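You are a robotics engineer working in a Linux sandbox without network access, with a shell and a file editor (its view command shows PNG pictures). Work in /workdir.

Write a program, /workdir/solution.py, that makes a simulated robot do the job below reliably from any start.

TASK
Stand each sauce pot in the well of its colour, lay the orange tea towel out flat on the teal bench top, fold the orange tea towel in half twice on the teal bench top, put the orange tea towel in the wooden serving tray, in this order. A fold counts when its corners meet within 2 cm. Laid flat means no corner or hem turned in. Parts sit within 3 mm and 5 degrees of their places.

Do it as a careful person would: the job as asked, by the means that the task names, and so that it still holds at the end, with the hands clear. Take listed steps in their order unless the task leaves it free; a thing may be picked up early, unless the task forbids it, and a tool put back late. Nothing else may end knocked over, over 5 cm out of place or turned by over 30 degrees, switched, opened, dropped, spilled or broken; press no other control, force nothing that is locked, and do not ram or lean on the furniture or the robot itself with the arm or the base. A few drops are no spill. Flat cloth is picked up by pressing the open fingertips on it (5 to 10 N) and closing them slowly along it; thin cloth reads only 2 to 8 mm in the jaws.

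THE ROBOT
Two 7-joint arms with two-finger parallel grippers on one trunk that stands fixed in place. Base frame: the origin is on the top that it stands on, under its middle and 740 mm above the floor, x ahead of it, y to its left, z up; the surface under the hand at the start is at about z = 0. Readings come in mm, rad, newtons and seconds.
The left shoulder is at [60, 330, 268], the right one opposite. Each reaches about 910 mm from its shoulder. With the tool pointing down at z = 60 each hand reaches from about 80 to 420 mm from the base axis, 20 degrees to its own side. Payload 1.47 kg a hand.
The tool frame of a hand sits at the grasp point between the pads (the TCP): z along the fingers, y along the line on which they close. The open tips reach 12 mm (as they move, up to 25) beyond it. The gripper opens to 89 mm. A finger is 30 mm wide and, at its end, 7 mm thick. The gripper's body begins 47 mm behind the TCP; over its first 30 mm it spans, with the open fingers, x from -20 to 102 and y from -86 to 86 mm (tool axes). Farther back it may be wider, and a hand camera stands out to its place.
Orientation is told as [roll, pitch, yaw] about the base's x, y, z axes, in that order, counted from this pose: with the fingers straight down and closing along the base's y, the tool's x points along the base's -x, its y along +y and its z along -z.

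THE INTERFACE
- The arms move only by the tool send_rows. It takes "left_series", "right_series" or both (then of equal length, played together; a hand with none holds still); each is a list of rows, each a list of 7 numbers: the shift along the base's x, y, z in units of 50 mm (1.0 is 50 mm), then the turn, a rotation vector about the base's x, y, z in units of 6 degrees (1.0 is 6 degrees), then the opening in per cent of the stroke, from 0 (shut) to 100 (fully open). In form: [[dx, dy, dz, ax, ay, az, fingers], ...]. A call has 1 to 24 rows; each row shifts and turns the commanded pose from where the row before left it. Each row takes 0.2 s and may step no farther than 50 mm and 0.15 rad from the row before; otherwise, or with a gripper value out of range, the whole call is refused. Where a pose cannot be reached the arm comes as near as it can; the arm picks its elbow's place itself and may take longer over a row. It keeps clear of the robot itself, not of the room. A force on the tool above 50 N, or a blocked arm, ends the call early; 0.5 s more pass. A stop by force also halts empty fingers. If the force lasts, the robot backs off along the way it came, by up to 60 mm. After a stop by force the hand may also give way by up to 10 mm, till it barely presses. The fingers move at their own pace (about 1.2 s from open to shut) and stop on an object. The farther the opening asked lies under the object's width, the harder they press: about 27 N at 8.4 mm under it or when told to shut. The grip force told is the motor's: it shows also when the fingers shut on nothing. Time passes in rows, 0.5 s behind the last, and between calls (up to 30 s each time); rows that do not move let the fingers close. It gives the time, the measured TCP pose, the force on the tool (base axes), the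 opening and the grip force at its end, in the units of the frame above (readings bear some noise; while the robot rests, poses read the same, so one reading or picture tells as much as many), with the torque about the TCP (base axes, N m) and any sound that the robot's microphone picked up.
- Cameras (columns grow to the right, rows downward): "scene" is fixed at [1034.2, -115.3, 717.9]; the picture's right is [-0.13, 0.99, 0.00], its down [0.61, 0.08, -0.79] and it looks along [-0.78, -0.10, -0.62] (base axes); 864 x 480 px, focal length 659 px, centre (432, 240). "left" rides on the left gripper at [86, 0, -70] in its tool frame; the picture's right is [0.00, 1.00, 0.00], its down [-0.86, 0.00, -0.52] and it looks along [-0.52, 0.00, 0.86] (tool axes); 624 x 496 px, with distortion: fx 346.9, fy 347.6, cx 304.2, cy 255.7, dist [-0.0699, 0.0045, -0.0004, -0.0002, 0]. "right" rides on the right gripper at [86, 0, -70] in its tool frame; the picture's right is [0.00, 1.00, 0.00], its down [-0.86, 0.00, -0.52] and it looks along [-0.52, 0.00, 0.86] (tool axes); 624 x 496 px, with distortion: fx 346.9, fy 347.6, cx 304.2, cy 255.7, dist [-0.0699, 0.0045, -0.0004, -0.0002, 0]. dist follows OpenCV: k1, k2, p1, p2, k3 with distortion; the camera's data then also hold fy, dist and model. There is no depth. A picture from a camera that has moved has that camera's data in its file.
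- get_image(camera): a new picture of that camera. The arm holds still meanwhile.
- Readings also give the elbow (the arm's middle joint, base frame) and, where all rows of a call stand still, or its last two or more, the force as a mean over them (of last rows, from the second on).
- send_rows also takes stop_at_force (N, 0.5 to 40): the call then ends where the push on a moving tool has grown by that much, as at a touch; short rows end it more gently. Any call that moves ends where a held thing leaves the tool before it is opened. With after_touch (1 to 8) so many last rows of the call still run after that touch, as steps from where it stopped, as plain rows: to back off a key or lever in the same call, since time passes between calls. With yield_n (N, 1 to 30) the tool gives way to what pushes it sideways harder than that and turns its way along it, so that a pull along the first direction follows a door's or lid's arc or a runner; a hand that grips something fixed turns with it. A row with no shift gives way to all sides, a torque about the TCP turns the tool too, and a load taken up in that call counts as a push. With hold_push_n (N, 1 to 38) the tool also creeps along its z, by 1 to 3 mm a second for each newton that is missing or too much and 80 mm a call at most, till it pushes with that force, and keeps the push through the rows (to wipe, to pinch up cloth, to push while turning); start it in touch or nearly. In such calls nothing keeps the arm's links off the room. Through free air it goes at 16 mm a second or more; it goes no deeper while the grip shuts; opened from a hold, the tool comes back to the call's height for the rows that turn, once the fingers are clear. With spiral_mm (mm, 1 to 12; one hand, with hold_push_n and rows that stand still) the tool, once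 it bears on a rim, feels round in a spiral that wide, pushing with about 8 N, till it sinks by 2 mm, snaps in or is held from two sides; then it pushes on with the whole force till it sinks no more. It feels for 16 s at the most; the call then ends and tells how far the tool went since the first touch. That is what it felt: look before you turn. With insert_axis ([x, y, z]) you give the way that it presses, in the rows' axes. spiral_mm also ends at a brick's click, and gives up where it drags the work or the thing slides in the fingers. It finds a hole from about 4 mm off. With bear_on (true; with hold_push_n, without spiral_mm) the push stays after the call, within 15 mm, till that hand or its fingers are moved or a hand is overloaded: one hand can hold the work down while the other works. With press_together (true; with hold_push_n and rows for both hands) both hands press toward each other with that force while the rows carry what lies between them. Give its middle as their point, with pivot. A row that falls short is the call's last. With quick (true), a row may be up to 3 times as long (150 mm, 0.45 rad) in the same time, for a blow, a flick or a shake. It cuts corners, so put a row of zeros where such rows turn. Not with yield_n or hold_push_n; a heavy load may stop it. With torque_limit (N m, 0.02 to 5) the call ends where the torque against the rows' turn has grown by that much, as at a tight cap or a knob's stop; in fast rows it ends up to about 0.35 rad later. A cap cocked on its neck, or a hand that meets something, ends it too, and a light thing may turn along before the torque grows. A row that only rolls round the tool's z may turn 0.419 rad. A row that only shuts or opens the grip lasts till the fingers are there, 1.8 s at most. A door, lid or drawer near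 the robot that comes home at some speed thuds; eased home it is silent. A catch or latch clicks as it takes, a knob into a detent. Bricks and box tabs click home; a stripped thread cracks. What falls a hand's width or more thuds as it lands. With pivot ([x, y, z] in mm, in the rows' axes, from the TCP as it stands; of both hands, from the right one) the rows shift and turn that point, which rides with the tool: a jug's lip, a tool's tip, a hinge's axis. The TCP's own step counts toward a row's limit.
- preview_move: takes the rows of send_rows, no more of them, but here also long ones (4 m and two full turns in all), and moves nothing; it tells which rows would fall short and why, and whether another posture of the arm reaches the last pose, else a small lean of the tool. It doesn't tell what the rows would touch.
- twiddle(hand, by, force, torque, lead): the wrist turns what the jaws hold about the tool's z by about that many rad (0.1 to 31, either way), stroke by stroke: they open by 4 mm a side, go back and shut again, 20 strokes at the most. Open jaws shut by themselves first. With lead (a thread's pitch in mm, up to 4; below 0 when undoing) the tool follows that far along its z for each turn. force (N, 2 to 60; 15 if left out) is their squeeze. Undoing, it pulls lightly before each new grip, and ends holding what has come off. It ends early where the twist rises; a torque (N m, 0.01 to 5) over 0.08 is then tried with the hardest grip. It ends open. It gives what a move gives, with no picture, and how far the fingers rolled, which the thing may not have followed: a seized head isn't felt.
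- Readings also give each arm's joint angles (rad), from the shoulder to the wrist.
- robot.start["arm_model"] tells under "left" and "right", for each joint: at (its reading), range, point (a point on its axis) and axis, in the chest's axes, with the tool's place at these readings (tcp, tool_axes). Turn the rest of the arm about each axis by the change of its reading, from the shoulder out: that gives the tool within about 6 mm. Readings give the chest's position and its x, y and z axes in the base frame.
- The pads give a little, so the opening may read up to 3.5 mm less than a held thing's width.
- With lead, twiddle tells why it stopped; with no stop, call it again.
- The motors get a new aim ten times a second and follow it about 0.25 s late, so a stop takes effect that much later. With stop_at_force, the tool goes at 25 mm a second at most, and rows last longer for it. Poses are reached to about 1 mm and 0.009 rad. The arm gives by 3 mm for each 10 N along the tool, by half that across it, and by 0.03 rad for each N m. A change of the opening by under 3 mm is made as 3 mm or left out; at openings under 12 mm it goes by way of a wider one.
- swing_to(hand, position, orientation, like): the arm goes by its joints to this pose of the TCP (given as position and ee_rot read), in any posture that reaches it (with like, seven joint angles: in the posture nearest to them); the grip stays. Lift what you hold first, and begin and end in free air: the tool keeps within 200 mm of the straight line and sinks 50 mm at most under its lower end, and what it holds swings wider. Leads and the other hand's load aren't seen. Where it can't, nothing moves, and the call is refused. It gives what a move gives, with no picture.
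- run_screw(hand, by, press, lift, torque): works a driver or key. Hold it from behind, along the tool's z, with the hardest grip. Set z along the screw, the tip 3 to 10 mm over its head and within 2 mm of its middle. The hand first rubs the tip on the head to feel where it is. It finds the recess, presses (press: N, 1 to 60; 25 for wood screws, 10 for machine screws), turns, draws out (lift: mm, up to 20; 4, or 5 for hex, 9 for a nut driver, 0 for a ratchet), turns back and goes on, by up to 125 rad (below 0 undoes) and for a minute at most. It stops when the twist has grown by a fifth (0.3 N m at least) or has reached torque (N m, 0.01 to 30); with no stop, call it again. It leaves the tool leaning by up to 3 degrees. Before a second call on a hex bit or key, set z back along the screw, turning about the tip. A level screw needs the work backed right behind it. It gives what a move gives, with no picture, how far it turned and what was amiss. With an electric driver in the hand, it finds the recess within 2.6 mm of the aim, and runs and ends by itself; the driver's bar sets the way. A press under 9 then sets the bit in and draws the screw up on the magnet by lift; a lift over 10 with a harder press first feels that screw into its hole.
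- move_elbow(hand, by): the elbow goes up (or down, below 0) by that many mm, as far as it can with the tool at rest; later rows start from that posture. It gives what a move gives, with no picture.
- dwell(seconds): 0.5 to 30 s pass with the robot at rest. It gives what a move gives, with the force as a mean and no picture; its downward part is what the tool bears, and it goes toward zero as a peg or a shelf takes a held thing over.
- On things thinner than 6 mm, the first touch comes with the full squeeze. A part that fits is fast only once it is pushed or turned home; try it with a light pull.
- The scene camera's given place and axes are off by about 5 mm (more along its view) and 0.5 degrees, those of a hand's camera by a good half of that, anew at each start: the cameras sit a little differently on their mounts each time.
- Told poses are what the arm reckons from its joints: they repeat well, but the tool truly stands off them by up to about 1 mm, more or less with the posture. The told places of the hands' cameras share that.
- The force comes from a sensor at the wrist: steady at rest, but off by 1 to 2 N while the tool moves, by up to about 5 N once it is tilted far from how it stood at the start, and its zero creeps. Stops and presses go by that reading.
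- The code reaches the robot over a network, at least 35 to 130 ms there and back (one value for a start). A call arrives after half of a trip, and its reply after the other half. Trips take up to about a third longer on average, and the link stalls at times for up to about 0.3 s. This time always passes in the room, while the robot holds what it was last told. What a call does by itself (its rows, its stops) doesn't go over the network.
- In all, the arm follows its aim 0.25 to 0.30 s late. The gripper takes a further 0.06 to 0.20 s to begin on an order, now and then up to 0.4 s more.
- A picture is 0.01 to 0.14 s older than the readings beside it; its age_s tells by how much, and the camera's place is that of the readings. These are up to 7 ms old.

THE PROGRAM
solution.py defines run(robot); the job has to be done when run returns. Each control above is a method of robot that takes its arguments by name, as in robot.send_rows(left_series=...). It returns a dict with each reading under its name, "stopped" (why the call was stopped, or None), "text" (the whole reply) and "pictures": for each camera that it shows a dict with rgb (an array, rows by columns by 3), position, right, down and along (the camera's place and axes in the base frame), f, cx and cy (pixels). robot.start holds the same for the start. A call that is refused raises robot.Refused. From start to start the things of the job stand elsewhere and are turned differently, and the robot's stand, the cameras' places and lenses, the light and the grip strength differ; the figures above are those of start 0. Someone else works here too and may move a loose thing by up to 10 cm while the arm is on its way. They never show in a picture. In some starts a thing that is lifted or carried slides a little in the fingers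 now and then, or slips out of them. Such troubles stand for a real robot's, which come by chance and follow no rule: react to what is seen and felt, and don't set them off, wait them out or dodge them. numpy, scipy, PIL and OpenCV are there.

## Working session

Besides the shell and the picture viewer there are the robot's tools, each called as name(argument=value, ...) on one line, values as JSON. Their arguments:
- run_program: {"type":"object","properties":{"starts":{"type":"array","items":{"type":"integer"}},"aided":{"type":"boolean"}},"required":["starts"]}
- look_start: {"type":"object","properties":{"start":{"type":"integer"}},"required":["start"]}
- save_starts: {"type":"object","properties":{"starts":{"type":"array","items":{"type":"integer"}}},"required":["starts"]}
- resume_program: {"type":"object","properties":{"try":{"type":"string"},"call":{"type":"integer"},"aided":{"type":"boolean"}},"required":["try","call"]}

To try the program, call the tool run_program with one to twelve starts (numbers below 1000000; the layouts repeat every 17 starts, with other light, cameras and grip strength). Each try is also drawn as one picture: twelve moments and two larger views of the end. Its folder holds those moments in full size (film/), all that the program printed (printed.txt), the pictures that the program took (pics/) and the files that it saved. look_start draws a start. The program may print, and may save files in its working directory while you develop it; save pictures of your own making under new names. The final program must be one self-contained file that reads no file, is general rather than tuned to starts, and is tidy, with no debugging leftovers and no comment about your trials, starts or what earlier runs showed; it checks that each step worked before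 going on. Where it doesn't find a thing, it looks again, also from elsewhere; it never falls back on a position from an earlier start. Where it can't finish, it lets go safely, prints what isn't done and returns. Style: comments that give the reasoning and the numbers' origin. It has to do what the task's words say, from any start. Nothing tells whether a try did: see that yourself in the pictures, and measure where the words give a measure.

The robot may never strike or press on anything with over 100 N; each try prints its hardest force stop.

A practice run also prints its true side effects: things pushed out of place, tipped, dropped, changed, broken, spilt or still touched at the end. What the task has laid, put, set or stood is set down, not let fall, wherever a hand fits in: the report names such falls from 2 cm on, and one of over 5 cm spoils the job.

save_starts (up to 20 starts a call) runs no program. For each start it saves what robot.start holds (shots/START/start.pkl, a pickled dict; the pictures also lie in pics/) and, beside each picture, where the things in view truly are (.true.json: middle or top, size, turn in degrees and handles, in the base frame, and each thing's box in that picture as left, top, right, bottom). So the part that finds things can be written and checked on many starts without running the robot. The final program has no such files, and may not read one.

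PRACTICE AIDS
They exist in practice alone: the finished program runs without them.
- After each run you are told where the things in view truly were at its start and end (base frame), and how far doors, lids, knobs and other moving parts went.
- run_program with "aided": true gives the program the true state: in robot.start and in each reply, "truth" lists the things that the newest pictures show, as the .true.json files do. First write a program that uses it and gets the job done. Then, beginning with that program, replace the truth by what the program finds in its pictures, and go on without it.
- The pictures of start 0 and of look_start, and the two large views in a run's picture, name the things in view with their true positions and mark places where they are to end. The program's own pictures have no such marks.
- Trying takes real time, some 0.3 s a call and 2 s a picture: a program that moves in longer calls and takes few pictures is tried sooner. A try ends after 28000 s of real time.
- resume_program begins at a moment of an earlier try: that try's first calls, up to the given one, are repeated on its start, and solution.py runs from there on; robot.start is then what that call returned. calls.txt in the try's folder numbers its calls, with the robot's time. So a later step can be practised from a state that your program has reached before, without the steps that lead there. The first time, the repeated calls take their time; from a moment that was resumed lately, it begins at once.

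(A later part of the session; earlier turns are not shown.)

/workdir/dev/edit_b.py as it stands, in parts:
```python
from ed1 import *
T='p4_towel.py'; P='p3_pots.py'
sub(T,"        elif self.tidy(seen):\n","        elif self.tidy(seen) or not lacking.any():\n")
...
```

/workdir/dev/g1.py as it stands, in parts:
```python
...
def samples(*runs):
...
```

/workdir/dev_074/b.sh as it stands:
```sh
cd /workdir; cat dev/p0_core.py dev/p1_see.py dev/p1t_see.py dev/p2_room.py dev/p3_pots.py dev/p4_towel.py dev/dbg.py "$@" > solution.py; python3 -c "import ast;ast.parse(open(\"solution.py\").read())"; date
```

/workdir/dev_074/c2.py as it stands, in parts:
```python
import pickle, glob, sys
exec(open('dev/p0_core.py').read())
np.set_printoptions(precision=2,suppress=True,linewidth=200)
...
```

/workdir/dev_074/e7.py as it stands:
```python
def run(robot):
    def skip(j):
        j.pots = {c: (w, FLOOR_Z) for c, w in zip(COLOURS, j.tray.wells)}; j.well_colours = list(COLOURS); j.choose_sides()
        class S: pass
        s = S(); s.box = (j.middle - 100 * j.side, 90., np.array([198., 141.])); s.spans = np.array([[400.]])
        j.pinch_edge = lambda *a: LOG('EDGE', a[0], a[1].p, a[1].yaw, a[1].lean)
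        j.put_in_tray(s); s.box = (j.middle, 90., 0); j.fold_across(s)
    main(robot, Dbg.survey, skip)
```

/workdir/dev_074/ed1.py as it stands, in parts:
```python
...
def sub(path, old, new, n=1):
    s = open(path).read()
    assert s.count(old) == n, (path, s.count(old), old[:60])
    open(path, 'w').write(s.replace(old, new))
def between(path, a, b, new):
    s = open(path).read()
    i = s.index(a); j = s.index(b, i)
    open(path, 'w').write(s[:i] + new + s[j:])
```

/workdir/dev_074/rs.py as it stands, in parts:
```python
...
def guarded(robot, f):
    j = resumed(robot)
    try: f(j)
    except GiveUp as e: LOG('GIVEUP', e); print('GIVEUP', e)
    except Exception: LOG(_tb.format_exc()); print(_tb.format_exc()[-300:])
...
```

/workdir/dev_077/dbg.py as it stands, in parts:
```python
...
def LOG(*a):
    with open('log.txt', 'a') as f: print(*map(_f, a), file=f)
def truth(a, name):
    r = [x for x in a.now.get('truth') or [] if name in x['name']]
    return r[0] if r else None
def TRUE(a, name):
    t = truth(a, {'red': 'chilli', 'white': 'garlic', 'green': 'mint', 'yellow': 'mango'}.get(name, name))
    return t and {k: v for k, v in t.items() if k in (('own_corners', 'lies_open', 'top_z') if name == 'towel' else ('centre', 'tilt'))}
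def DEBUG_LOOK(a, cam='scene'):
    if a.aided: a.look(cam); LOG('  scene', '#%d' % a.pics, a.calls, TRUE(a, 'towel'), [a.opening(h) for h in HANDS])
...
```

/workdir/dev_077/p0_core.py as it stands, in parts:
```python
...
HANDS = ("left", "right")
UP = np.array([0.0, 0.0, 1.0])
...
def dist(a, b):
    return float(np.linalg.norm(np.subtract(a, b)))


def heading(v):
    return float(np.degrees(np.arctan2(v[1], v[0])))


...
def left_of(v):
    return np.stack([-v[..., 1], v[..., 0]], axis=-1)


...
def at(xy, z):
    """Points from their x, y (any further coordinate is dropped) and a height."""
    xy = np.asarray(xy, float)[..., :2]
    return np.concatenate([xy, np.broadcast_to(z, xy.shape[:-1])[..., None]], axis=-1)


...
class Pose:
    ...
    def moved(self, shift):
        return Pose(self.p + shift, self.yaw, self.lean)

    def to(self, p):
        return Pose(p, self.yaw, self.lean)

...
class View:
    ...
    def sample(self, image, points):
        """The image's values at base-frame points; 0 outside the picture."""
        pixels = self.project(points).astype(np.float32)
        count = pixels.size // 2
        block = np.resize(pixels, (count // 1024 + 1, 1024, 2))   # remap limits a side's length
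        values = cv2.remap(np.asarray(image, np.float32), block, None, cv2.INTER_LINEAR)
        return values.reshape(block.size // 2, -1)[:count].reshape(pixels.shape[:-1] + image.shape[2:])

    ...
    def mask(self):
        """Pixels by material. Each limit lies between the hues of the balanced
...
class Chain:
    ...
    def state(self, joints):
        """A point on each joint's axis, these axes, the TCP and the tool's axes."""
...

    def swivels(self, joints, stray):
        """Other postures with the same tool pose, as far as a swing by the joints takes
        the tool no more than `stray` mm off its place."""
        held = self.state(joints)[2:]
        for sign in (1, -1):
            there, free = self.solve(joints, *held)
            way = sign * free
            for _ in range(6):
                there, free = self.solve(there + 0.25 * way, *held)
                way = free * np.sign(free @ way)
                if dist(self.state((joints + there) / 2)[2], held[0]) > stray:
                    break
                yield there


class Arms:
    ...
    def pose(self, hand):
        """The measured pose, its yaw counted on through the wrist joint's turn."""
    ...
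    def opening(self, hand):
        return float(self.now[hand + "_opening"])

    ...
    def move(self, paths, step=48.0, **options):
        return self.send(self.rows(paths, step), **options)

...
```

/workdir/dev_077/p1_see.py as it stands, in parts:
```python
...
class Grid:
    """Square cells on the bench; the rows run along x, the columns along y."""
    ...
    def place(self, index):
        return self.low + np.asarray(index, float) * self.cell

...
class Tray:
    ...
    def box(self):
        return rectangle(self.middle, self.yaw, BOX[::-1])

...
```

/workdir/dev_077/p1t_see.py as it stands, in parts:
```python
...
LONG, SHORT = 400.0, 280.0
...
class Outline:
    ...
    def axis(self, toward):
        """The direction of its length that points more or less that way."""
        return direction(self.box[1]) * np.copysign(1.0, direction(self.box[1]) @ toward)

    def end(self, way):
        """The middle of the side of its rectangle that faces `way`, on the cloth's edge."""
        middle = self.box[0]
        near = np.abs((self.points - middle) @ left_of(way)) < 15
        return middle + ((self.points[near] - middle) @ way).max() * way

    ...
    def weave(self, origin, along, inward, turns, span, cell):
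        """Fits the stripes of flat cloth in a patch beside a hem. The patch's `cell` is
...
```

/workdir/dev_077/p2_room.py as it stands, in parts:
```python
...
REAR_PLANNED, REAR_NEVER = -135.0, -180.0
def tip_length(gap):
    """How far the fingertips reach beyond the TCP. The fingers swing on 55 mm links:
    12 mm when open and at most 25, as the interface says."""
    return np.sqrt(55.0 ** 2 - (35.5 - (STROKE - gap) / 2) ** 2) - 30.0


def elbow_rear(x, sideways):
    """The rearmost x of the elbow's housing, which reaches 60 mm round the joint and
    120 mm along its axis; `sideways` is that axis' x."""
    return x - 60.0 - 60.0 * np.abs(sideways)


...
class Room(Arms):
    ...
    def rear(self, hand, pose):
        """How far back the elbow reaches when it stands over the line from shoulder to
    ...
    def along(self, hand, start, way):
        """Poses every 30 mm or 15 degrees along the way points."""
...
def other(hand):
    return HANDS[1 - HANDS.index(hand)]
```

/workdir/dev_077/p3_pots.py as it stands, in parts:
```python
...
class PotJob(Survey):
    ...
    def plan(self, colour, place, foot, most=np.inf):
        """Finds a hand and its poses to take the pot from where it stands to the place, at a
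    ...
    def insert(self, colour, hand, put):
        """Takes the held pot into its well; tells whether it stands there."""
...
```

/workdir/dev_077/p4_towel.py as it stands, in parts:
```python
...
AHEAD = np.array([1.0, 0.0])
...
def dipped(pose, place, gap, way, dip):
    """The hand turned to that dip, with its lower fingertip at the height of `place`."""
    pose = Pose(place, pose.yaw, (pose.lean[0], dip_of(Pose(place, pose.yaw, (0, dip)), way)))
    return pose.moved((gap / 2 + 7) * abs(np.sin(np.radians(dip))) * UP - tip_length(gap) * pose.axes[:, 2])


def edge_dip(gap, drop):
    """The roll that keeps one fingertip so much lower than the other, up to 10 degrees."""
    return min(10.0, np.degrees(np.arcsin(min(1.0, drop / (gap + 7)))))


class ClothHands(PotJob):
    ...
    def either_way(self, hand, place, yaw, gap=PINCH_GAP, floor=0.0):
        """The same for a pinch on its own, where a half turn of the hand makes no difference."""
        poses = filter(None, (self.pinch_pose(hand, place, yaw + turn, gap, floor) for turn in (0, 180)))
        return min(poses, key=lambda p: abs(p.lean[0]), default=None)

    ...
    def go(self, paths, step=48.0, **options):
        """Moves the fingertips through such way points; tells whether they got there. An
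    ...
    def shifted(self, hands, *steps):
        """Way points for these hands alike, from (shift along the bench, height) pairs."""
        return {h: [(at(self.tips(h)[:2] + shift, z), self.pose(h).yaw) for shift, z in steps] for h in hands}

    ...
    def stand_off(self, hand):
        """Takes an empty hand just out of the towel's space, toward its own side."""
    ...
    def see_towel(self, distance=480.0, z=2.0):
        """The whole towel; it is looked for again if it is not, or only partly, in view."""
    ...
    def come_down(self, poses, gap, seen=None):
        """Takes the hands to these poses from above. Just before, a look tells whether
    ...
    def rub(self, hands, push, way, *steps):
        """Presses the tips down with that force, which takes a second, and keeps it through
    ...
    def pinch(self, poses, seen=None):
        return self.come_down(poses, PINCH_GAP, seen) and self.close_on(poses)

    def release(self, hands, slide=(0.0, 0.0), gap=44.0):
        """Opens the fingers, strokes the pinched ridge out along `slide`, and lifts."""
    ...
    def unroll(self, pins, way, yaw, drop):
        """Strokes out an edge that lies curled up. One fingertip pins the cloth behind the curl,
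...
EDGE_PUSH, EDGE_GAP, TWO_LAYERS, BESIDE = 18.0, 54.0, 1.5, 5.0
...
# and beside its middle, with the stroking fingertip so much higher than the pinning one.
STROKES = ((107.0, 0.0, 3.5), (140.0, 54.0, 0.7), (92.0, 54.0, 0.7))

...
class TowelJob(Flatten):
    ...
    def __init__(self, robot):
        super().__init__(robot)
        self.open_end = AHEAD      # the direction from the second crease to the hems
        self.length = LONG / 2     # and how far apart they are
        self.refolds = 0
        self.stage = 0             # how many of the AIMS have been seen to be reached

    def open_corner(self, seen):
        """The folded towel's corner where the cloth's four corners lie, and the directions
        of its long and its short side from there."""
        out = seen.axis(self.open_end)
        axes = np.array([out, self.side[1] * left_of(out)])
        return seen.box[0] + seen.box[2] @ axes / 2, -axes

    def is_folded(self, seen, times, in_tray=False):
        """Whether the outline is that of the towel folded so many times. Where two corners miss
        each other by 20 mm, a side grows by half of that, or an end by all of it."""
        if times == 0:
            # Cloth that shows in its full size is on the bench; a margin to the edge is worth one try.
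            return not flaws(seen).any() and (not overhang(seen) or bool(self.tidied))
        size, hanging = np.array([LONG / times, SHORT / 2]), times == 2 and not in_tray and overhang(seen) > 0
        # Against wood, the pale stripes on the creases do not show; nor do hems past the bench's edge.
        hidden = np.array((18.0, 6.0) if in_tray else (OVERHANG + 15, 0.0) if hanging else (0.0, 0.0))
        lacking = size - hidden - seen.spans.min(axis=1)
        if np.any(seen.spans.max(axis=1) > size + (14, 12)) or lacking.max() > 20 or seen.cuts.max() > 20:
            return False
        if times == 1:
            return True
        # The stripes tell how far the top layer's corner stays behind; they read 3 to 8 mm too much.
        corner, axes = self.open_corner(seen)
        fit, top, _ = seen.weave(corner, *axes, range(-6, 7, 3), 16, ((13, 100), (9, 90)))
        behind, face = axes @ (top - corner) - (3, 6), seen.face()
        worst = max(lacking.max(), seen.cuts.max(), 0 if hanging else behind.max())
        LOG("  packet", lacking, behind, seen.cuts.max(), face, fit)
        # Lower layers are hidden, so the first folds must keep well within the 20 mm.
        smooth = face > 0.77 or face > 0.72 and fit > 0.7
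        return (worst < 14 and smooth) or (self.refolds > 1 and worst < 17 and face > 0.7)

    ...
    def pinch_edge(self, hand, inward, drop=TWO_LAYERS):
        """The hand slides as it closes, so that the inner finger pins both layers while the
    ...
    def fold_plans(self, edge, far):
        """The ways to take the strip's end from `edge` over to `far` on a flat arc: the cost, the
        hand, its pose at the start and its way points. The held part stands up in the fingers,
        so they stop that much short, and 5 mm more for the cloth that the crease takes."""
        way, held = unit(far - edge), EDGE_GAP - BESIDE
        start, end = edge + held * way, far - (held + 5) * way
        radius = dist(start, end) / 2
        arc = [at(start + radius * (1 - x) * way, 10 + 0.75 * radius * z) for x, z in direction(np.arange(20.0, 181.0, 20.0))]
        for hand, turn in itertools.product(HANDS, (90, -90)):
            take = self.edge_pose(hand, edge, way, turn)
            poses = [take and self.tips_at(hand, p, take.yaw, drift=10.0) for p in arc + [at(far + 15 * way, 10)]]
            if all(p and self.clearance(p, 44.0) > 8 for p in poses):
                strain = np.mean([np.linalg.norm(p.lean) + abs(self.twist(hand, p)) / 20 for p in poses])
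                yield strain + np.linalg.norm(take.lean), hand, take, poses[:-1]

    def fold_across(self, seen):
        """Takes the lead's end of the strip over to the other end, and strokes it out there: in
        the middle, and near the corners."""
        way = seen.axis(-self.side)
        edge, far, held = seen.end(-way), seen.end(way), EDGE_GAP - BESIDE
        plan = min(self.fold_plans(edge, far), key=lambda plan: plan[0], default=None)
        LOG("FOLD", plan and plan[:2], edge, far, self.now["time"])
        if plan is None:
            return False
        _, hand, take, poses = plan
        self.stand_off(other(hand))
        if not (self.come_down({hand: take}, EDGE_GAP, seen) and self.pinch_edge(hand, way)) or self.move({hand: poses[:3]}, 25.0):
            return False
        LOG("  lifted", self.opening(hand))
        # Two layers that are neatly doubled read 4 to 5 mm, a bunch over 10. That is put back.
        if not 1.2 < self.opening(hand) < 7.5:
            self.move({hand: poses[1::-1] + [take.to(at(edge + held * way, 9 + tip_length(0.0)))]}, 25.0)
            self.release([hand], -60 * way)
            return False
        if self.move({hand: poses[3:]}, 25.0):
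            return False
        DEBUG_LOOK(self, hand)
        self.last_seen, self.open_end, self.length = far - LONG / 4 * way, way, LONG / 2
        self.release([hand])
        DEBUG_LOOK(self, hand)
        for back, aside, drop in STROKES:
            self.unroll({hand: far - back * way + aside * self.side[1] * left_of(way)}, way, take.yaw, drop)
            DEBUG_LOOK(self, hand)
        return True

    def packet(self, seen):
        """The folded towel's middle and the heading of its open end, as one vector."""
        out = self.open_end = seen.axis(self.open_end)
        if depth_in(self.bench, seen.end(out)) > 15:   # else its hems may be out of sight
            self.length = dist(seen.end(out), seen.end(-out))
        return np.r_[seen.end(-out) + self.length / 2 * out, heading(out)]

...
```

```bash
cd /workdir/dev; cp p4_towel.py /tmp/p4_before.py; python3 - <<'E'
from ed1 import *
P='p4_towel.py'
sub(P,'''        self.length = LONG / 2     # and how far apart they are
''','''        self.length = LONG / 2     # and how far apart they are
        self.winding = 1.0         # 1 if the long hems lie to the left of that direction, else -1
''')
between(P,'    def open_corner(self, seen):','    def is_folded(','''    def open_corner(self, seen):
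        """The folded towel's corner where the cloth's four corners lie, and the directions
        of its long and its short side from there."""
        out = seen.axis(self.open_end)
        axes = np.array([out, self.winding * left_of(out)])
        return seen.box[0] + seen.box[2] @ axes / 2, -axes

    def top_lag(self, seen):
        """How far the top layer's corner stays behind that one along these sides, told by
        its stripes, and how well they fit."""
        corner, axes = self.open_corner(seen)
        fit, top, _ = seen.weave(corner + (10, 5) @ axes, *axes, range(-6, 7, 3), 16, ((13, 100), (9, 50)))
        return axes @ (top - corner), fit

''')
sub(P,'''        corner, axes = self.open_corner(seen)
        fit, top, _ = seen.weave(corner, *axes, range(-6, 7, 3), 16, ((13, 100), (9, 90)))
        behind, face = axes @ (top - corner) - (3, 6), seen.face()
''','''        (behind, fit), face = self.top_lag(seen), seen.face()
        behind -= (3, 6)
''')
between(P,'    def fold_across(self, seen):','    def packet(self','''    def end_now(self, hand, end, way):
        """Where the strip's other end lies after the grip, which draws it back by up to 15 mm."""
        view, grid = self.look(hand), Grid((-35, -40), (15, 40), 1.0).xy
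        teal = view.sample(view.mask["teal"], at(end + grid @ [way, left_of(way)], 2.0))
        clear = (teal[:3].max(axis=0) < 0.5) & (teal[-5:].min(axis=0) > 0.5)
        LOG("  far", "#%d" % self.pics, clear.sum(), 15 - np.median(teal[:, clear].sum(axis=0)) if clear.any() else 0, TRUE(self, "towel"))
        return end + (15 - np.median(teal[:, clear].sum(axis=0)) if clear.sum() > 20 else -6) * way

    def fold_across(self, seen):
        """Takes one end of the strip over to the other, and strokes it out there: in the middle,
        and near the corners. A grip takes both layers alike only where the lower one sticks out,
        and the first fold tends to leave it so at the aid's end."""
        plans = [(cost + END_BIAS * (way @ self.side < 0), way, *plan) for way in (seen.axis(self.side), seen.axis(-self.side))
                 for cost, *plan in self.fold_plans(seen.end(-way), seen.end(way))]
        if not plans:
            return False
        _, way, hand, take, poses = min(plans, key=lambda plan: plan[0])
        edge, far, held = seen.end(-way), seen.end(way), EDGE_GAP - BESIDE
        LOG("FOLD", (_, hand), edge, far, self.now["time"])
        self.stand_off(other(hand))
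        if not (self.come_down({hand: take}, EDGE_GAP, seen) and self.pinch_edge(hand, way)) or self.move({hand: poses[:3]}, 25.0):
            return False
        LOG("  lifted", self.opening(hand))
        # Two layers that are neatly doubled read 4 to 5 mm, a bunch over 10. That is put back.
        if not 1.2 < self.opening(hand) < 7.5:
            self.move({hand: poses[1::-1] + [take.to(at(edge + held * way, 9 + tip_length(0.0)))]}, 25.0)
            self.release([hand], -60 * way)
            return False
        if self.move({hand: poses[3:6]}, 25.0):
            return False
        shift = self.end_now(hand, far, way) - far
        if self.move({hand: [pose.moved(at(shift, 0)) for pose in poses[6:]]}, 25.0):
            return False
        DEBUG_LOOK(self, hand)
        far, self.winding = far + shift, np.sign(left_of(way) @ AHEAD)
        self.last_seen, self.open_end, self.length = far - LONG / 4 * way, way, LONG / 2
        self.release([hand])
        for back, aside, drop in STROKES:
            self.unroll({hand: far - back * way + aside * self.winding * left_of(way)}, way, take.yaw, drop)
            DEBUG_LOOK(self, hand)
        return True

    def creep(self, front, way, run, gap=50.0, push=7.0):
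        """Moves the top layer alone along `way`, as an inchworm moves: while one fingertip pins
        all layers, the other takes the top one along. The first stands at `front`."""
        spot = front - (gap / 2 + 3.5) * way
        hands = sorted(HANDS, key=lambda h: dist(spot, self.shoulder[h][:2]))
        poses = {h: self.either_way(h, spot, heading(way) + 90, gap) for h in hands}
        hand = next((h for h in hands if poses[h]), None)
        if hand is None:
            return False
        self.stand_off(other(hand))
        if self.come_down({hand: poses[hand].moved(4 * UP)}, gap):
            rows = max(1, int(run / 3.5))
            self.rub([hand], push, way, (run / 2, gap - run, 0.0, rows), (0.0, gap - run, 0.0, 2), (run / 2, gap, 0.0, rows), (0.0, gap, 0.0, 2))
        self.release([hand])
        return True

''')
sub(P,"STROKES = (","END_BIAS = 15.0\nSTROKES = (")
sub(P,"so they stop that much short, and 5 mm more","so they stop that much short, and 6 mm more")
sub(P,"far - (held + 5) * way","far - (held + 6) * way")
# the elbow's own sweep in a swivel
sub('p0_core.py','''    def swivels(self, joints, stray):
        """Other postures with the same tool pose, as far as a swing by the joints takes
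        the tool no more than `stray` mm off its place."""
        held = self.state(joints)[2:]
''','''    def rear(self, joints):
        points, axes = self.state(joints)[:2]
        return elbow_rear(points[3, 0], axes[3, 0])

    def swivels(self, joints, stray):
        """Other postures with the same tool pose, as far as a swing by the joints takes
        the tool no more than `stray` mm off its place and keeps the elbow off the fence."""
        held, back = self.state(joints)[2:], min(REAR_NEVER + 15, self.rear(joints) - 2)
''')
sub('p0_core.py','''held[0]) > stray:''','''held[0]) > stray or self.rear(there) < back:''')
E
cat > x1.py <<'E'
def corners(j, tag='', cam='scene'):
    j.look(cam); t = truth(j, 'towel'); C = t and np.array(t['own_corners'])
    LOG('C', tag, '#%d' % j.pics, C, t and t['top_z'], 'spread', t and max(dist(a, b) for a in C for b in C), [j.opening(h) for h in HANDS], j.now['time'])
def look(j, tag):
    seen = j.see_towel(330., 8.); LOG(tag, j.is_folded(seen, 2), j.top_lag(seen)); corners(j, tag); return seen
def exp(j):
    global END_BIAS
    END_BIAS = -50
    j.last_seen = j.middle
    LOG('fold', j.fold_across(j.see_towel(460., 5.)))
    seen = look(j, 'folded')
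    for sign, run, gap, push, inside in ((1, 12, 50, 7, 28), (-1, 12, 50, 7, 28), (1, 12, 40, 14, 28), (-1, 16, 60, 14, 28), (1, 18, 70, 5, 22), (1, 10, 36, 7, 22)):
        corner, axes = j.open_corner(seen); lag = j.top_lag(seen)[0]
        front = corner + (lag + (25 + (gap + 7 if sign < 0 else 0), inside)) @ axes
        j.creep(front, -sign * axes[0], run, gap, push)
        seen = look(j, 'creep %s' % ((sign, run, gap, push, inside),))
    corner, axes = j.open_corner(seen); lag = j.top_lag(seen)[0]
    j.creep(corner + (lag + (28, 20)) @ axes, -axes[1], 10, 44, 7)
    seen = look(j, 'across')
    corner, axes = j.open_corner(seen); lag = j.top_lag(seen)[0]
    hand = j.lead; pose = j.either_way(hand, corner + (lag + (16, 14)) @ axes, heading(axes[0]) + 90, 12.0)
    j.come_down({hand: pose.moved(5 * UP)}, 12.0); j.rub([hand], 12.0, -axes[0], (0., 12., 0., 4)); j.release([hand])
    seen = look(j, 'press')
def run(robot): guarded(robot, exp)
E
cd ..; python3 dev/rs.py dev/x1.py 077_start94:329; sed -n '/^STATE 2/,/^FOLD/p' runs/077_start94/log.txt | cut -c1-200; awk '$2>320 && $2<345' runs/077_start94/calls.txt | head -30
```

```text
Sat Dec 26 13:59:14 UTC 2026
077_start94 ['225', '329.5', 's', 'get_image']
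STATE 2 329 0.908
SPREAD 2 (4 4) [[417,-477,2],[416,-85,2],[415,-81,1],[414,-474,1]]
  close 2 #37 right {9 [[417,-477,2],[416,-85,2],[415,-81,1],[414,-474,1]] 0.51}
  close 2 #38 right {9 [[417,-477,2],[416,-85,2],[415,-81,1],[414,-474,1]] 0.51}
FOLD (2.5 right) [348,-478] [353,-79] 341
218 320.7 s send_rows
219 322.0 s send_rows
220 323.2 s send_rows
221 323.3 s preview_move
222 325.5 s send_rows
223 325.6 s preview_move
224 329.4 s send_rows
225 329.5 s get_image
226 331.1 s preview_move
227 335.4 s send_rows
228 335.5 s preview_move
229 338.5 s send_rows
230 338.6 s get_image
231 338.8 s preview_move
232 341.2 s send_rows
233 341.3 s get_image
234 341.4 s preview_move
235 343.9 s send_rows
236 343.9 s get_image
```

```bash
cd /workdir; cat dev/mock.py; cat dev/e5.py; cat dev/e7.py
```

```text
"""Crude kinematic stand-in for the robot: only for catching programming errors."""
import sys, pickle, json, numpy as np, cv2, runpy, os
from scipy.spatial.transform import Rotation as Rot
G = runpy.run_path('/workdir/solution.py'); View=G['View']; at=G['at']; direction=G['direction']; rectangle=G['rectangle']
R0=np.diag([-1.,1,-1])
COL={'red':(195,85,77),'white':(238,238,228),'green':(108,160,95),'yellow':(220,183,80)}
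SAID=set()
def once(*a):
    if (a[0],a[1]//15) not in SAID: SAID.add((a[0],a[1]//15)); print(*a)
class Cloth:
    def __init__(s,c,k):
        s.n=(16,11); U=np.stack(np.meshgrid(np.linspace(-199,199,16),np.linspace(-134,134,11),indexing='ij'),-1).reshape(-1,2); s.U=U
        a=k*1.1; W=U@direction([a*57,a*57+90]); s.X=at(c+np.c_[50*np.sin(W[:,0]/70)+.1*W[:,1],90*np.sin(W[:,1]/90)+.1*W[:,0]],1.)
        if os.environ.get('FLAT'): s.X=at(np.array([355,-340.])+U[:,::-1]*(1.04,1),1.)
        s.D=np.linalg.norm(U[:,None]-U,axis=2); s.I,s.J=np.nonzero(np.triu(s.D<40,1)); s.L=s.D[s.I,s.J]; s.pin={}
    def step(s,tips):
        if not s.pin and s.X[:,2].max()<3: return
        X=s.X; N=len(X)
        for _ in range(8):
            X[:,2]=np.maximum(X[:,2]-12,1)
            for it in range(8):
                d=X[s.J]-X[s.I]; l=np.linalg.norm(d,axis=1)+1e-6; e=(l-s.L)/l; air=(X[s.I,2]>3)|(X[s.J,2]>3); c=(np.where(e>0,e,np.maximum(e,-1)*.5*air))[:,None]*d*.22
                w=np.where(X[:,2]>3,1,.5)
                for k in range(3): X[:,k]+=w*(np.bincount(s.I,c[:,k],N)-np.bincount(s.J,c[:,k],N))
                for h,(i,o) in s.pin.items():
                    d=X-tips[h]; l=np.linalg.norm(d,axis=1)+1e-6; X[:]=tips[h]+d*np.minimum(1,s.D[i]/l)[:,None]
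                for h,(i,o) in s.pin.items(): X[i]=tips[h]
                X[:,2]=np.maximum(X[:,2],1)
    def taut(s,tips):
        return len(s.pin)==2 and np.linalg.norm(tips['left']-tips['right'])>s.D[s.pin['left'][0],s.pin['right'][0]]
class Robot:
    class Refused(Exception): pass
    def __init__(s,k):
        s.start=pickle.load(open(f'/workdir/shots/{k}/start.pkl','rb')); s.t=0; s.calls=0
        T={x['name']:x for x in json.load(open(f'/workdir/shots/{k}/pics/000_scene.true.json'))['things']}
        s.p={h:np.array(s.start[h+'_position']) for h in('left','right')}; s.R={h:R0.copy() for h in s.p}; s.g={h:89. for h in s.p}
        s.pots={c:at(T[n+' sauce pot']['centre'],0) for c,n in zip(COL,('chilli','garlic','mint','mango'))}
        s.tray=G['Tray'](T['serving tray']['top'][:2],T['serving tray']['yaw']+90); s.held={}
        s.bench=rectangle(np.array(T.get('teal bench top',{'top':{5:[150,150],7:[200,-100]}.get(k%17,[180,50])})['top'][:2]),0,np.array([690,1290]))
        s.ch={h:G['Chain'](s.start['arm_model'][h],np.array(s.start['chest position'])) for h in s.p}; s.q={h:np.array(s.start[h+'_joint angles']) for h in s.p}; s.rear=0; s.swings=0
        s.cloth=Cloth(np.array(T['orange tea towel']['centre'][:2]),k)
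    def reply(s,stopped=None):
        r={'stopped':stopped,'text':'every row is in reach','time':s.t,'pictures':{},'truth':[{'name':'towel','own_corners':s.cloth.X[[0,10,165,175]].round().tolist()}]}; s.calls+=1
        for h in s.p:
            y=330 if h=='left' else -330
            tw=G['wrap'](G['Pose'].of(s.p[h],s.R[h]).yaw-G['heading'](s.p[h][:2]-[60,y])-180)
            r.update({h+'_position':s.p[h].round(1).tolist(),h+'_ee_rot':Rot.from_matrix(s.R[h]@R0).as_euler('xyz').tolist(),h+'_opening':s.g[h],h+'_contact_force':[0,0,0],h+'_torque':[0,0,0],h+'_mean force':[0,0,0],h+'_gripper_force':0,h+'_elbow':s.ch[h].state(s.q[h])[0][3].tolist(),h+'_joint angles':s.q[h].tolist()})
        return r
    def send_rows(s,left_series=None,right_series=None,**k):
        json.dumps([left_series,right_series,k])
        if left_series and right_series: assert len(left_series)==len(right_series)
        for n in range(len(left_series or right_series)):
            for h,rows in (('left',left_series),('right',right_series)):
                if rows is None: continue
                assert 1<=len(rows)<=24
                r=rows[n]
                q=3 if k.get('quick') else 1
                assert np.linalg.norm(r[:3])<=q and np.radians(6*np.linalg.norm(r[3:6]))<=.15*q and 0<=r[6]<=100,r
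                s.p[h]=s.p[h]+50*np.array(r[:3]); s.R[h]=Rot.from_rotvec(6*np.array(r[3:6]),degrees=True).as_matrix()@s.R[h]
                s.q[h]=s.ch[h].solve(s.q[h],s.p[h],s.R[h])[0]; P,A,t,_=s.ch[h].state(s.q[h]); s.rear=min(s.rear,G['elbow_rear'](P[3,0],A[3,0]))
                if np.linalg.norm(t-s.p[h])>8: once('ik',s.calls,h,s.p[h].round(),t.round())
                if (s.q[h]<s.ch[h].range[:,0]).any() or (s.q[h]>s.ch[h].range[:,1]).any(): once('limit',s.calls,h,np.degrees(s.q[h]).round())
                g=r[6]*.89
                if g>36: s.held.pop(h,None)
                elif h not in s.held:
                    for c,p in s.pots.items():
                        if np.linalg.norm(p+[0,0,56]-s.p[h])<15: s.held[h]=(c,s.R[h].T@(p-s.p[h]))
                tip=s.p[h]+25*s.R[h][:,2]
                if g>10: s.cloth.pin.pop(h,None)
                elif g<1 and s.g[h]>5 and h not in s.held:
                    d=np.linalg.norm(s.cloth.X-tip,axis=1)
                    if d.min()<28: s.cloth.pin[h]=(d.argmin(),0)
                s.g[h]=33. if h in s.held else max(g,(6. if os.environ.get('FLAT') else 3.)*(h in s.cloth.pin))
                if h in s.held: s.pots[s.held[h][0]]=s.p[h]+s.R[h]@s.held[h][1]
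            tips={h:s.p[h]+25*s.R[h][:,2] for h in s.p}; s.cloth.step(tips)
            if k.get('stop_at_force')==3 and s.cloth.taut(tips): return s.reply('as was asked')
            if np.linalg.norm(s.p['left']-s.p['right'])<170: once('hands close',s.calls,s.p)
        s.t+=.2*len(left_series or right_series)+.6
        return s.reply()
    def preview_move(s,left_series=None,right_series=None,**k):
        if len(left_series or right_series)>24: print('long preview'); raise s.Refused()
        return s.reply()
    def dwell(s,seconds): return s.reply()
    def swing_to(s,hand,position,orientation,like=None):
        s.p[hand]=np.array(position); s.R[hand]=Rot.from_euler('xyz',orientation).as_matrix()@R0; q=np.array(like)
        for _ in range(6): q=s.ch[hand].solve(q,s.p[hand],s.R[hand])[0]
        s.q[hand]=q; s.t+=1.5; s.swings+=1; return s.reply()
    def get_image(s,camera):
        p=dict(s.start['pictures'][camera])
        if camera!='scene':
            R=s.R[camera]; p.update(position=s.p[camera]+R@[86,0,-70],right=R@[0,1,0],down=R@[-.8556,0,-.5176],along=R@[-.5176,0,.8556])
        v=View(p); im=np.zeros_like(p['rgb']); im[:]=(110,120,60)
        def poly(P,c,dense=False):
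            if dense: P=np.concatenate([np.linspace(a,b,40) for a,b in zip(P,np.roll(P,-1,0))])
            u=v.project(P); u=u[u[:,0]>-9000]
            if len(u)>2: cv2.fillPoly(im,[cv2.convexHull((u*16).astype(np.int32))],c,cv2.LINE_AA,4)
        poly(at(s.bench,0),(88,130,130),True); poly(at(s.tray.footprint,5),(120,97,68),True)
        poly(at(rectangle(s.tray.middle,s.tray.yaw,np.array([240,194])),16),(163,131,93),True); C=direction(np.arange(0,360,10.))
        X=s.cloth.X.reshape(16,11,3)
        for i in range(15):
            for j in range(10): poly(X[i:i+2,j:j+2].reshape(4,3),(190,118,70))
        for c,w in zip(COL,s.tray.wells): poly(at(w+23*C,24),COL[c]); poly(at(w+19*C,24),(120,97,68))
        for c,q in sorted(s.pots.items(),key=lambda i:-np.linalg.norm(i[1]-v.origin)): poly(np.r_[at(q[:2]+17.3*C,max(q[2],24*(q[2]>3))),at(q[:2]+17.3*C,q[2]+60)],COL[c])
        p['rgb']=im; cv2.imwrite('%03d.jpg'%s.calls,im[:,:,::-1]); r=s.reply(); r['pictures']={camera:p}; return r
os.makedirs('/tmp/mock'+os.environ.get('M','')+'',exist_ok=True); os.chdir('/tmp/mock'+os.environ.get('M','')+'')
for k in sys.argv[1:]:
    os.system('rm -f /tmp/mock'+os.environ.get('M','')+'/*')
    r=Robot(int(k)); G['run'](r); print(k,'t=%.0f'%r.t,r.calls,'swings',r.swings,'rear %.0f'%r.rear,os.popen('grep -cE "^(plan|relay)" log.txt; grep -E "GIVEUP|FENCE|no travel|no hover|UNREACH|no pinch|Error" log.txt|head -6; tail -1 log.txt').read().replace('\n','; '),[round(float(np.linalg.norm(r.pots[c][:2]-w)),1) for c,w in zip(COL,r.tray.wells)])
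def run(robot):
    def skip(j):
        j.pots = {}; j.well_colours = list(COLOURS)
        real = j.is_folded
        def fake(seen, n, in_tray=False):
            real(seen, n, in_tray)
            return seen.share > (0.72, .3, .1)[n] and seen.share < (2, .72, .4)[n]
        j.is_folded = fake
        j.stand_pots = lambda: None
        global T_LIMIT
        T_LIMIT = 200
    main(robot, Dbg.survey, skip, Dbg.do_towel)
def run(robot):
    def t(j):
        j.pots = {}; j.well_colours = list(COLOURS)
        j.choose_sides(); j.last_seen = np.array([355., -340])
        def grab(sign):
            seen = j.see_towel()
            x = (seen.points[:, 0] * sign).max() * sign - sign * 45
            ok = j.pinch(j.hands_at([np.array([min(x, 480), seen.middle[1] + s]) for s in (-140, 140)]))
            LOG('grab', ok); return ok
        seen = j.see_towel()
        sides = [(seen.frame[k], seen.frame[(k + 1) % 4]) for k in range(4)]
        LOG(j.drag_out(seen, *sides[0], 15, 0.7)); seen = j.see_towel()
        LOG(j.drag_out(seen, *sides[2], 15, 0., 70., 320.)); seen = j.see_towel()
        LOG(j.drag_out(seen, *sides[1], 15, 0., 70., 320.))
        if grab(1): j.lay_outward()
        j.drop_all()
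        if grab(-1): j.lay_inward()
        j.drop_all()
        if grab(1): j.turn_over()
        j.drop_all()
        seen = j.see_towel(); LOG(j.tidy(seen)); j.flatten(j.see_towel()); j.drop_all(); LOG(j.to_do())
    main(robot, Dbg.survey, t)
```

```bash
cd /workdir; mkdir -p /tmp/mk; sed 's#/workdir/solution.py#/tmp/mk/solution.py#' dev/mock.py > /tmp/mk/mock.py; cat dev/p0_core.py dev/p1_see.py dev/p1t_see.py dev/p2_room.py dev/p3_pots.py dev/p4_towel.py dev/dbg.py dev/e5.py > /tmp/mk/solution.py; cd /tmp/mk; OMP_NUM_THREADS=1 M=a FLAT=1 timeout 200 python3 mock.py 9; grep -vE "^  pic|swivel" /tmp/mocka/log.txt | cut -c1-170 | head -40
```

```text
9 t=240 191 swings 3 rear -128 0; GIVEUP time; done 240 37.9;  [462.8, 324.0, 218.1, 269.1]
survey 10.4 [[-132,-544],[532,-544],[544,-532],[544,732],[532,744],[-132,744],[-144,732],[-144,-532]] ([303,395] 317) ((360 -333 211 0 40) (360 -333 117 0 90)) ((red ([17
area 1 [366,-244] 23.1 3.6
STATE 1 12.4 0.0645
  strip [366,-264] 5.7 12.4
  pinch ((left [355,-158,10] 90 6) (right [355,-527,10] 90 6)) 24
  comb ([589,-448,185] [589,-448,85] [479,-448,70] [299,-448,7])
STATE 2 44.8 0.178
FOLD (2.26 right) [369,-63] [369,-449] 44.8
  balance 54/1.50:0.15(0) 49/1.45:0.15(0) 44/1.40:0.15(0) 39/1.34:0.15(0) 34/1.29:0.15(0) 29/1.24:0.15(0) 24/1.19:0.15(0) 19/1.13:0.15(0) 14/1.08:0.15(0)
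  pinch ((right [369,-112,10] 180 0)) 64.8
STATE 2 69.4 0.176
FOLD (2.26 right) [369,-63] [368,-449] 69.4
  balance 54/1.50:0.15(0) 49/1.45:0.15(0) 44/1.40:0.15(0) 39/1.34:0.15(0) 34/1.29:0.15(0) 29/1.24:0.15(0) 24/1.19:0.15(0) 19/1.13:0.15(0) 14/1.08:0.15(0)
  pinch ((right [368,-112,10] 180 0)) 89.2
STATE 2 93.8 0.176
FOLD (2.26 right) [368,-63] [368,-449] 93.8
  balance 54/1.50:0.15(0) 49/1.45:0.15(0) 44/1.40:0.15(0) 39/1.34:0.15(0) 34/1.29:0.15(0) 29/1.24:0.15(0) 24/1.19:0.15(0) 19/1.13:0.15(0) 14/1.08:0.15(0)
  pinch ((right [368,-112,10] 180 0)) 114
STATE 2 118 0.182
  end right ([301,-448] [321,-431] True False) ([302,-449] [322,-432] True False)
  pinch ((right [322,-432,10] 39.7 6)) 128
  length 142
STATE 0 155 
FLATTEN trailed 155
  end right ([368,-296] [364,-323] True False) ([367,-298] [365,-325] True False)
  pinch ((right [365,-325,10] 264 6)) 164
  length 270
  end left ([340,-170] [349,-195] True False) ([341,-171] [349,-197] True False)
  pinch ((left [349,-197,10] 107 6)) 190
  span 425 1 (6 6) 194
  lay 0 0
KEEP 1 False 206
  next ([276,-351] [301,-349] True False) 321 185
  pinch ((right [331,-347,10] 63.2 6)) 214
FLATTEN next 215
  span 290 -1 (6 6) 218
  lay 0 0
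  tilt left 35 45
  tilt right 35 45
  drag 0
```

resume_program(try="077_start94", call=225, aided=true)

```text
start 94: the program ran to its end; ended at 520 s after 124 calls; force stops 0; side effects: none; picture: runs/078_start94/film.png
truly, at the start (base frame, mm): wooden serving tray middle [327.0, 374.0, 16.0], turned -133.0 degrees; chilli sauce pot middle [179.0, -20.0, 30.0], turned 134.0 degrees; garlic sauce pot middle [218.0, 66.0, 30.0], turned -47.0 degrees; mint sauce pot middle [400.0, 53.0, 30.0], turned -94.0 degrees; mango sauce pot middle [313.0, -27.0, 30.0], turned 93.0 degrees; orange tea towel middle [452.0, -210.0, 26.0], its own corners [[527.0, -298.0, 25.0], [425.0, -216.0, 1.0], [506.0, -192.0, 28.0], [456.0, -290.0, 51.0]], 21% lying open; teal bench top top [200.0, 100.0, 0.0], turned 90.0 degrees; serving tray top [305.0, 395.0, 6.0], turned -133.0 degrees
truly, at the end (base frame, mm): wooden serving tray middle [328.0, 374.0, 16.0], turned -133.0 degrees; chilli sauce pot middle [469.0, 341.0, 36.0], turned -144.0 degrees; garlic sauce pot middle [435.0, 307.0, 36.0], turned 28.0 degrees; mint sauce pot middle [401.0, 270.0, 36.0], turned -46.0 degrees; mango sauce pot middle [368.0, 235.0, 36.0], turned 111.0 degrees; orange tea towel middle [375.0, -154.0, 5.0], its own corners [[429.0, -46.0, 5.0], [433.0, -63.0, 2.0], [432.0, -58.0, 1.0], [437.0, -60.0, 10.0]], 26% lying open; teal bench top top [200.0, 100.0, 0.0], turned 90.0 degrees; serving tray top [305.0, 395.0, 6.0], turned -133.0 degrees
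```

```bash
cd /workdir; grep -vE "swivel|^  pic|packet" runs/078_start94/log.txt | cut -c1-200
```

```text
area 1 [365,-256] 20.1 0.583
FOLD (-47.5 right) [349,-478] [353,-78] 335
  balance 56/1.50:-0.19(16) 50/1.57:-0.11(17) 42/1.61:-0.33(16) 39/1.72:-0.15(18) 33/1.78:-0.28(18) 27/1.87:0.05(18) 23/1.86:0.16(18) 18/1.80:-0.29(18) 13/1.90:0.17(18)
  pinch ((right [354,-432,2] 180 9.1)) 358
   OFF 19 right [348,-431,32] [354,-434,41] 180 [-0.5,-5.3]
  lifted 4.5
  far #3 80 -3.94 {129 [[416,-215,115],[416,-88,2],[415,-84,1],[412,-227,108]] 0.26}
  scene #4 24 {36 [[414,-148,22],[415,-91,3],[414,-86,1],[409,-159,14]] 0.26} (40 4.5)
  scene #5 32 {23 [[412,-74,9],[418,-88,2],[416,-83,1],[420,-93,11]] 0.26} (40 88.3)
  scene #6 38 {23 [[412,-72,8],[418,-85,2],[416,-81,1],[420,-90,11]] 0.27} (40 88.8)
  scene #7 44 {23 [[413,-70,6],[418,-84,2],[416,-81,1],[420,-90,9]] 0.27} (40 88.8)
fold True
folded False ([24.2,-2.6] 0.896)
C folded #9 [[413,-70,6],[418,-84,2],[416,-81,1],[420,-90,9]] 23 spread 21.4 (40 88.8) 403
creep (1, 12, 50, 7, 28) False ([22.5,-4.3] 0.909)
C creep (1, 12, 50, 7, 28) #11 [[412,-62,6],[417,-76,2],[416,-72,1],[419,-79,10]] 23 spread 18.8 (40 88.8) 414
   UNREACHABLE ((right ([402,-148,85])))
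creep (-1, 12, 50, 7, 28) False ([22.1,-2.8] 0.892)
C creep (-1, 12, 50, 7, 28) #13 [[417,-71,8],[421,-85,2],[420,-81,1],[422,-88,9]] 23 spread 17.7 (40 88.8) 433
   OFF 73 right [399,-127,102] [403,-128,109] 181 [0.0,0.0]
creep (1, 12, 40, 14, 28) False ([20.3,-0.5] 0.878)
C creep (1, 12, 40, 14, 28) #15 [[418,-62,6],[423,-79,2],[422,-74,1],[424,-78,10]] 23 spread 18.2 (40 88.8) 444
   UNREACHABLE ((right ([405,-154,85])))
   STOP 82 stopped in row 2 (right hand): the held thing left the tool; the commanded pose is now the measured one
creep (-1, 16, 60, 14, 28) False ([20.3,-2.7] 0.857)
C creep (-1, 16, 60, 14, 28) #17 [[423,-74,6],[428,-91,2],[427,-86,1],[429,-90,9]] 23 spread 18.2 (40 88.8) 463
creep (1, 18, 70, 5, 22) False ([20.6,-4.3] 0.881)
C creep (1, 18, 70, 5, 22) #19 [[421,-56,6],[427,-72,2],[425,-68,1],[427,-71,10]] 23 spread 17.5 (40 88.8) 475
creep (1, 10, 36, 7, 22) False ([20.9,-4.0] 0.894)
C creep (1, 10, 36, 7, 22) #21 [[420,-48,6],[426,-65,2],[424,-60,1],[426,-62,10]] 23 spread 18.5 (40 88.8) 486
across False ([20.4,-4.6] 0.89)
C across #23 [[428,-46,5],[433,-63,2],[431,-59,1],[436,-61,10]] 23 spread 18 (40 88.3) 501
press False ([20.5,-4.5] 0.902)
C press #25 [[429,-46,5],[433,-63,2],[432,-58,1],[437,-60,10]] 23 spread 17.7 (40 88.8) 518
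```

```bash
cd /workdir; cat > dev/x1.py <<'E'
def corners(j, tag='', cam='scene'):
    j.look(cam); t = truth(j, 'towel'); C = t and np.array(t['own_corners'])
    LOG('C', tag, '#%d' % j.pics, C, t and t['top_z'], 'spread', t and max(dist(a, b) for a in C for b in C), [j.opening(h) for h in HANDS], j.now['time'])
def look(j, tag):
    seen = j.see_towel(330., 8.); LOG(tag, j.is_folded(seen, 2), j.top_lag(seen)); corners(j, tag); return seen
def fixes(j, seen):
    hand = j.lead
    # (i) pin the protruding layer, close toward it
    corner, axes = j.open_corner(seen); lag = j.top_lag(seen)[0]; out = -axes[0]
    if lag[0] < 13: return
    gap, run = 40., lag[0] - 6
    front = corner + (5.5, 24) @ axes
    pose = j.either_way(hand, front - (gap / 2 + 3.5) * out, heading(out) + 90, gap)
    pose = dipped(pose, at(front - (gap / 2 + 3.5) * out, 12), gap, out, edge_dip(gap, 1.5))
    j.come_down({hand: pose}, gap)
    j.rub([hand], 9.0, out, (0., gap, edge_dip(gap, 1.5), 3), (run / 2, gap - run, edge_dip(gap - run, 1.5), 4), (0., gap - run, edge_dip(gap - run, 1.5), 3))
    j.look(hand); corners(j, 'in (i)')
    j.release([hand]); seen = look(j, '(i)')
    corner, axes = j.open_corner(seen); lag = j.top_lag(seen)[0]; out = -axes[0]
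    if lag[0] < 13: return
    # (ii) true pinch of the top layer, drawn forward, opened under a push
    spot = corner + (lag + (50, 26)) @ axes
    if j.pinch({hand: j.either_way(hand, spot, heading(out) + 90)}):
        j.look(hand); corners(j, 'pinched')
        j.go(j.shifted([hand], (0., 20), ((lag[0] - 4) * out, 20), ((lag[0] - 4) * out, 11)), 8.0)
        j.look(hand); corners(j, 'drawn')
        j.rub([hand], 6.0, out, (0., 14., 0., 2), (0., 46., 0., 8), (0., 46., 0., 2))
        j.release([hand])
    seen = look(j, '(ii)')
def exp(j):
    global END_BIAS
    END_BIAS = BIAS
    j.last_seen = j.middle
    LOG('fold', j.fold_across(j.see_towel(460., 5.)))
    fixes(j, look(j, 'folded'))
BIAS = 50
def run(robot): guarded(robot, exp)
E
python3 dev/rs.py dev/x1.py 077_start94:329
```

```text
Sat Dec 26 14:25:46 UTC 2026
077_start94 ['225', '329.5', 's', 'get_image']
```

resume_program(try="077_start94", call=225, aided=true)

```text
start 94: the program ran to its end; ended at 401 s after 48 calls; force stops 0; side effects: none; picture: runs/079_start94/film.png
truly, at the start (base frame, mm): wooden serving tray middle [327.0, 374.0, 16.0], turned -133.0 degrees; chilli sauce pot middle [179.0, -20.0, 30.0], turned 134.0 degrees; garlic sauce pot middle [218.0, 66.0, 30.0], turned -47.0 degrees; mint sauce pot middle [400.0, 53.0, 30.0], turned -94.0 degrees; mango sauce pot middle [313.0, -27.0, 30.0], turned 93.0 degrees; orange tea towel middle [452.0, -210.0, 26.0], its own corners [[527.0, -298.0, 25.0], [425.0, -216.0, 1.0], [506.0, -192.0, 28.0], [456.0, -290.0, 51.0]], 21% lying open; teal bench top top [200.0, 100.0, 0.0], turned 90.0 degrees; serving tray top [305.0, 395.0, 6.0], turned -133.0 degrees
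truly, at the end (base frame, mm): wooden serving tray middle [328.0, 374.0, 16.0], turned -133.0 degrees; chilli sauce pot middle [469.0, 341.0, 36.0], turned -144.0 degrees; garlic sauce pot middle [435.0, 307.0, 36.0], turned 28.0 degrees; mint sauce pot middle [401.0, 270.0, 36.0], turned -46.0 degrees; mango sauce pot middle [368.0, 235.0, 36.0], turned 111.0 degrees; orange tea towel middle [355.0, -380.0, 4.0], its own corners [[417.0, -478.0, 2.0], [416.0, -474.0, 8.0], [409.0, -476.0, 14.0], [415.0, -473.0, 1.0]], 26% lying open; teal bench top top [200.0, 100.0, 0.0], turned 90.0 degrees; serving tray top [305.0, 395.0, 6.0], turned -133.0 degrees
```

```bash
cd /workdir; grep -vE "swivel|^  pic|packet" runs/079_start94/log.txt | cut -c1-200
```

```text
area 1 [365,-256] 20.1 0.583
FOLD (2.34 right) [353,-78] [348,-478] 335
  balance 56/1.50:-0.21(18) 51/1.57:0.09(19) 45/1.54:0.02(17) 39/1.54:0.10(17) 32/1.50:-0.06(18) 29/1.52:-0.38(18) 22/1.65:-0.06(18) 18/1.67:-0.27(18) 14/1.77:-0.26(17)
  pinch ((right [356,-122,2] 179 9.9)) 357
   OFF 19 right [352,-125,33] [356,-120,41] 179 [-0.17,4.98]
  lifted 4.8
  far #3 80 -1.56 {137 [[416,-474,2],[399,-334,137],[378,-315,105],[413,-471,1]] 0.27}
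  scene #4 24 {44 [[416,-474,2],[398,-405,42],[398,-398,8],[413,-471,1]] 0.26} (40 4.8)
  scene #5 32 {22 [[417,-475,2],[415,-471,11],[407,-469,19],[414,-471,1]] 0.26} (40 88.3)
  scene #6 38 {22 [[417,-476,2],[415,-472,10],[408,-471,18],[414,-473,1]] 0.26} (40 88.8)
  scene #7 44 {22 [[417,-478,2],[416,-474,8],[409,-476,14],[415,-473,1]] 0.26} (40 88.8)
fold True
folded True ([-2.0,6.7] 0.898)
C folded #9 [[417,-478,2],[416,-474,8],[409,-476,14],[415,-473,1]] 22 spread 14.6 (40 88.8) 400
```

```bash
cd /workdir; cat > dev/g4.py <<'E'
import sys; sys.path.insert(0,'/workdir/dev')
from g1 import *
def lower_out(seen, out):
    out = seen.axis(out); aside = left_of(out) * np.sign(left_of(out)[0])
    corner = seen.box[0] + seen.box[2] @ [out, aside] / 2
    _, top, axes = seen.weave(corner + (3, 3) @ np.array([-out, -aside]), -out, -aside, range(-6, 7, 2), 12, ((20, 60), (9, 75)))
    lines = np.arange(20., 75., 4.)
    local = (seen.points - top) @ axes.T
    edge = np.median([local[np.abs(local[:, 1] - v) < 2.5, 0].min() for v in lines])
    band = seen.view.sample(seen.view.mask["orange"], at(top + Grid((1, 26), (4, 75), 1.0).xy @ axes, seen.z)).mean()
    tip = seen.view.sample(seen.view.pale, at(top + Grid((3, 26), (7, 75), 1.0).xy @ axes, seen.z)).mean()
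    return -edge, band, tip
for name,way,s,C0,p,C1,n in samples('074','077'):
    a,b=lower_out(s,-way),lower_out(s,way)
    print(name[-7:],'true lead %3.0f aid %3.0f'%((C0[3]-C0[2])[:2]@-way,(C0[0]-C0[1])[:2]@way),' lead %5.1f %.2f %.2f'%a,' aid %5.1f %.2f %.2f'%b)
E
python3 dev/g4.py
```

```text
start68 true lead   1 aid  -1  lead  -4.9 0.00 0.93  aid   5.7 0.00 0.74
start74 true lead  -5 aid   5  lead  -2.8 0.00 0.78  aid   7.3 0.00 0.81
start77 true lead  -0 aid   4  lead   4.3 0.00 0.80  aid  -1.2 0.02 0.72
start81 true lead   3 aid   2  lead  -3.2 0.00 0.85  aid   5.9 0.00 0.78
start83 true lead   2 aid  11  lead   5.9 0.00 0.77  aid  -1.6 0.00 0.77
start84 true lead  -2 aid   4  lead  -0.9 0.00 0.85  aid   0.0 0.15 0.69
start85 true lead  -6 aid   6  lead  -2.6 0.00 0.81  aid   7.5 0.00 0.76
start86 true lead  -5 aid   9  lead   5.4 0.00 0.77  aid   2.8 0.68 0.63
start87 true lead   1 aid   6  lead   5.8 0.00 0.77  aid   0.5 0.18 0.66
start88 true lead  -6 aid  11  lead   5.8 0.03 0.71  aid   3.6 0.60 0.63
start91 true lead -10 aid   5  lead  -1.3 0.01 0.74  aid   7.2 0.00 0.81
start93 true lead   2 aid  13  lead   6.0 0.02 0.75  aid  -0.5 0.07 0.70
start94 true lead  -3 aid   4  lead   5.4 0.00 0.77  aid   1.8 0.41 0.67
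start96 true lead   7 aid   1  lead  -1.6 0.01 0.76  aid   6.2 0.00 0.74
start98 true lead  -4 aid   2  lead   1.0 0.00 0.82  aid  -0.9 0.10 0.69
start98 true lead -22 aid  10  lead  -5.4 0.00 0.95  aid   3.5 0.68 0.62
```

```bash
cd /workdir; sed -i 's/^BIAS = 50/BIAS = -50/' dev/x1.py; python3 dev/rs.py dev/x1.py 077_start94:329
```

```text
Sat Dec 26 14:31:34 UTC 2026
077_start94 ['225', '329.5', 's', 'get_image']
```

resume_program(try="077_start94", call=225, aided=true)

```text
start 94: the program ran to its end; ended at 410 s after 62 calls; force stops 0; side effects: none; picture: runs/080_start94/film.png
truly, at the start (base frame, mm): wooden serving tray middle [327.0, 374.0, 16.0], turned -133.0 degrees; chilli sauce pot middle [179.0, -20.0, 30.0], turned 134.0 degrees; garlic sauce pot middle [218.0, 66.0, 30.0], turned -47.0 degrees; mint sauce pot middle [400.0, 53.0, 30.0], turned -94.0 degrees; mango sauce pot middle [313.0, -27.0, 30.0], turned 93.0 degrees; orange tea towel middle [452.0, -210.0, 26.0], its own corners [[527.0, -298.0, 25.0], [425.0, -216.0, 1.0], [506.0, -192.0, 28.0], [456.0, -290.0, 51.0]], 21% lying open; teal bench top top [200.0, 100.0, 0.0], turned 90.0 degrees; serving tray top [305.0, 395.0, 6.0], turned -133.0 degrees
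truly, at the end (base frame, mm): wooden serving tray middle [328.0, 374.0, 16.0], turned -133.0 degrees; chilli sauce pot middle [469.0, 341.0, 36.0], turned -144.0 degrees; garlic sauce pot middle [435.0, 307.0, 36.0], turned 28.0 degrees; mint sauce pot middle [401.0, 270.0, 36.0], turned -46.0 degrees; mango sauce pot middle [368.0, 235.0, 36.0], turned 111.0 degrees; orange tea towel middle [359.0, -159.0, 5.0], its own corners [[407.0, -56.0, 3.0], [418.0, -68.0, 3.0], [418.0, -66.0, 1.0], [419.0, -71.0, 22.0]], 26% lying open; teal bench top top [200.0, 100.0, 0.0], turned 90.0 degrees; serving tray top [305.0, 395.0, 6.0], turned -133.0 degrees
```

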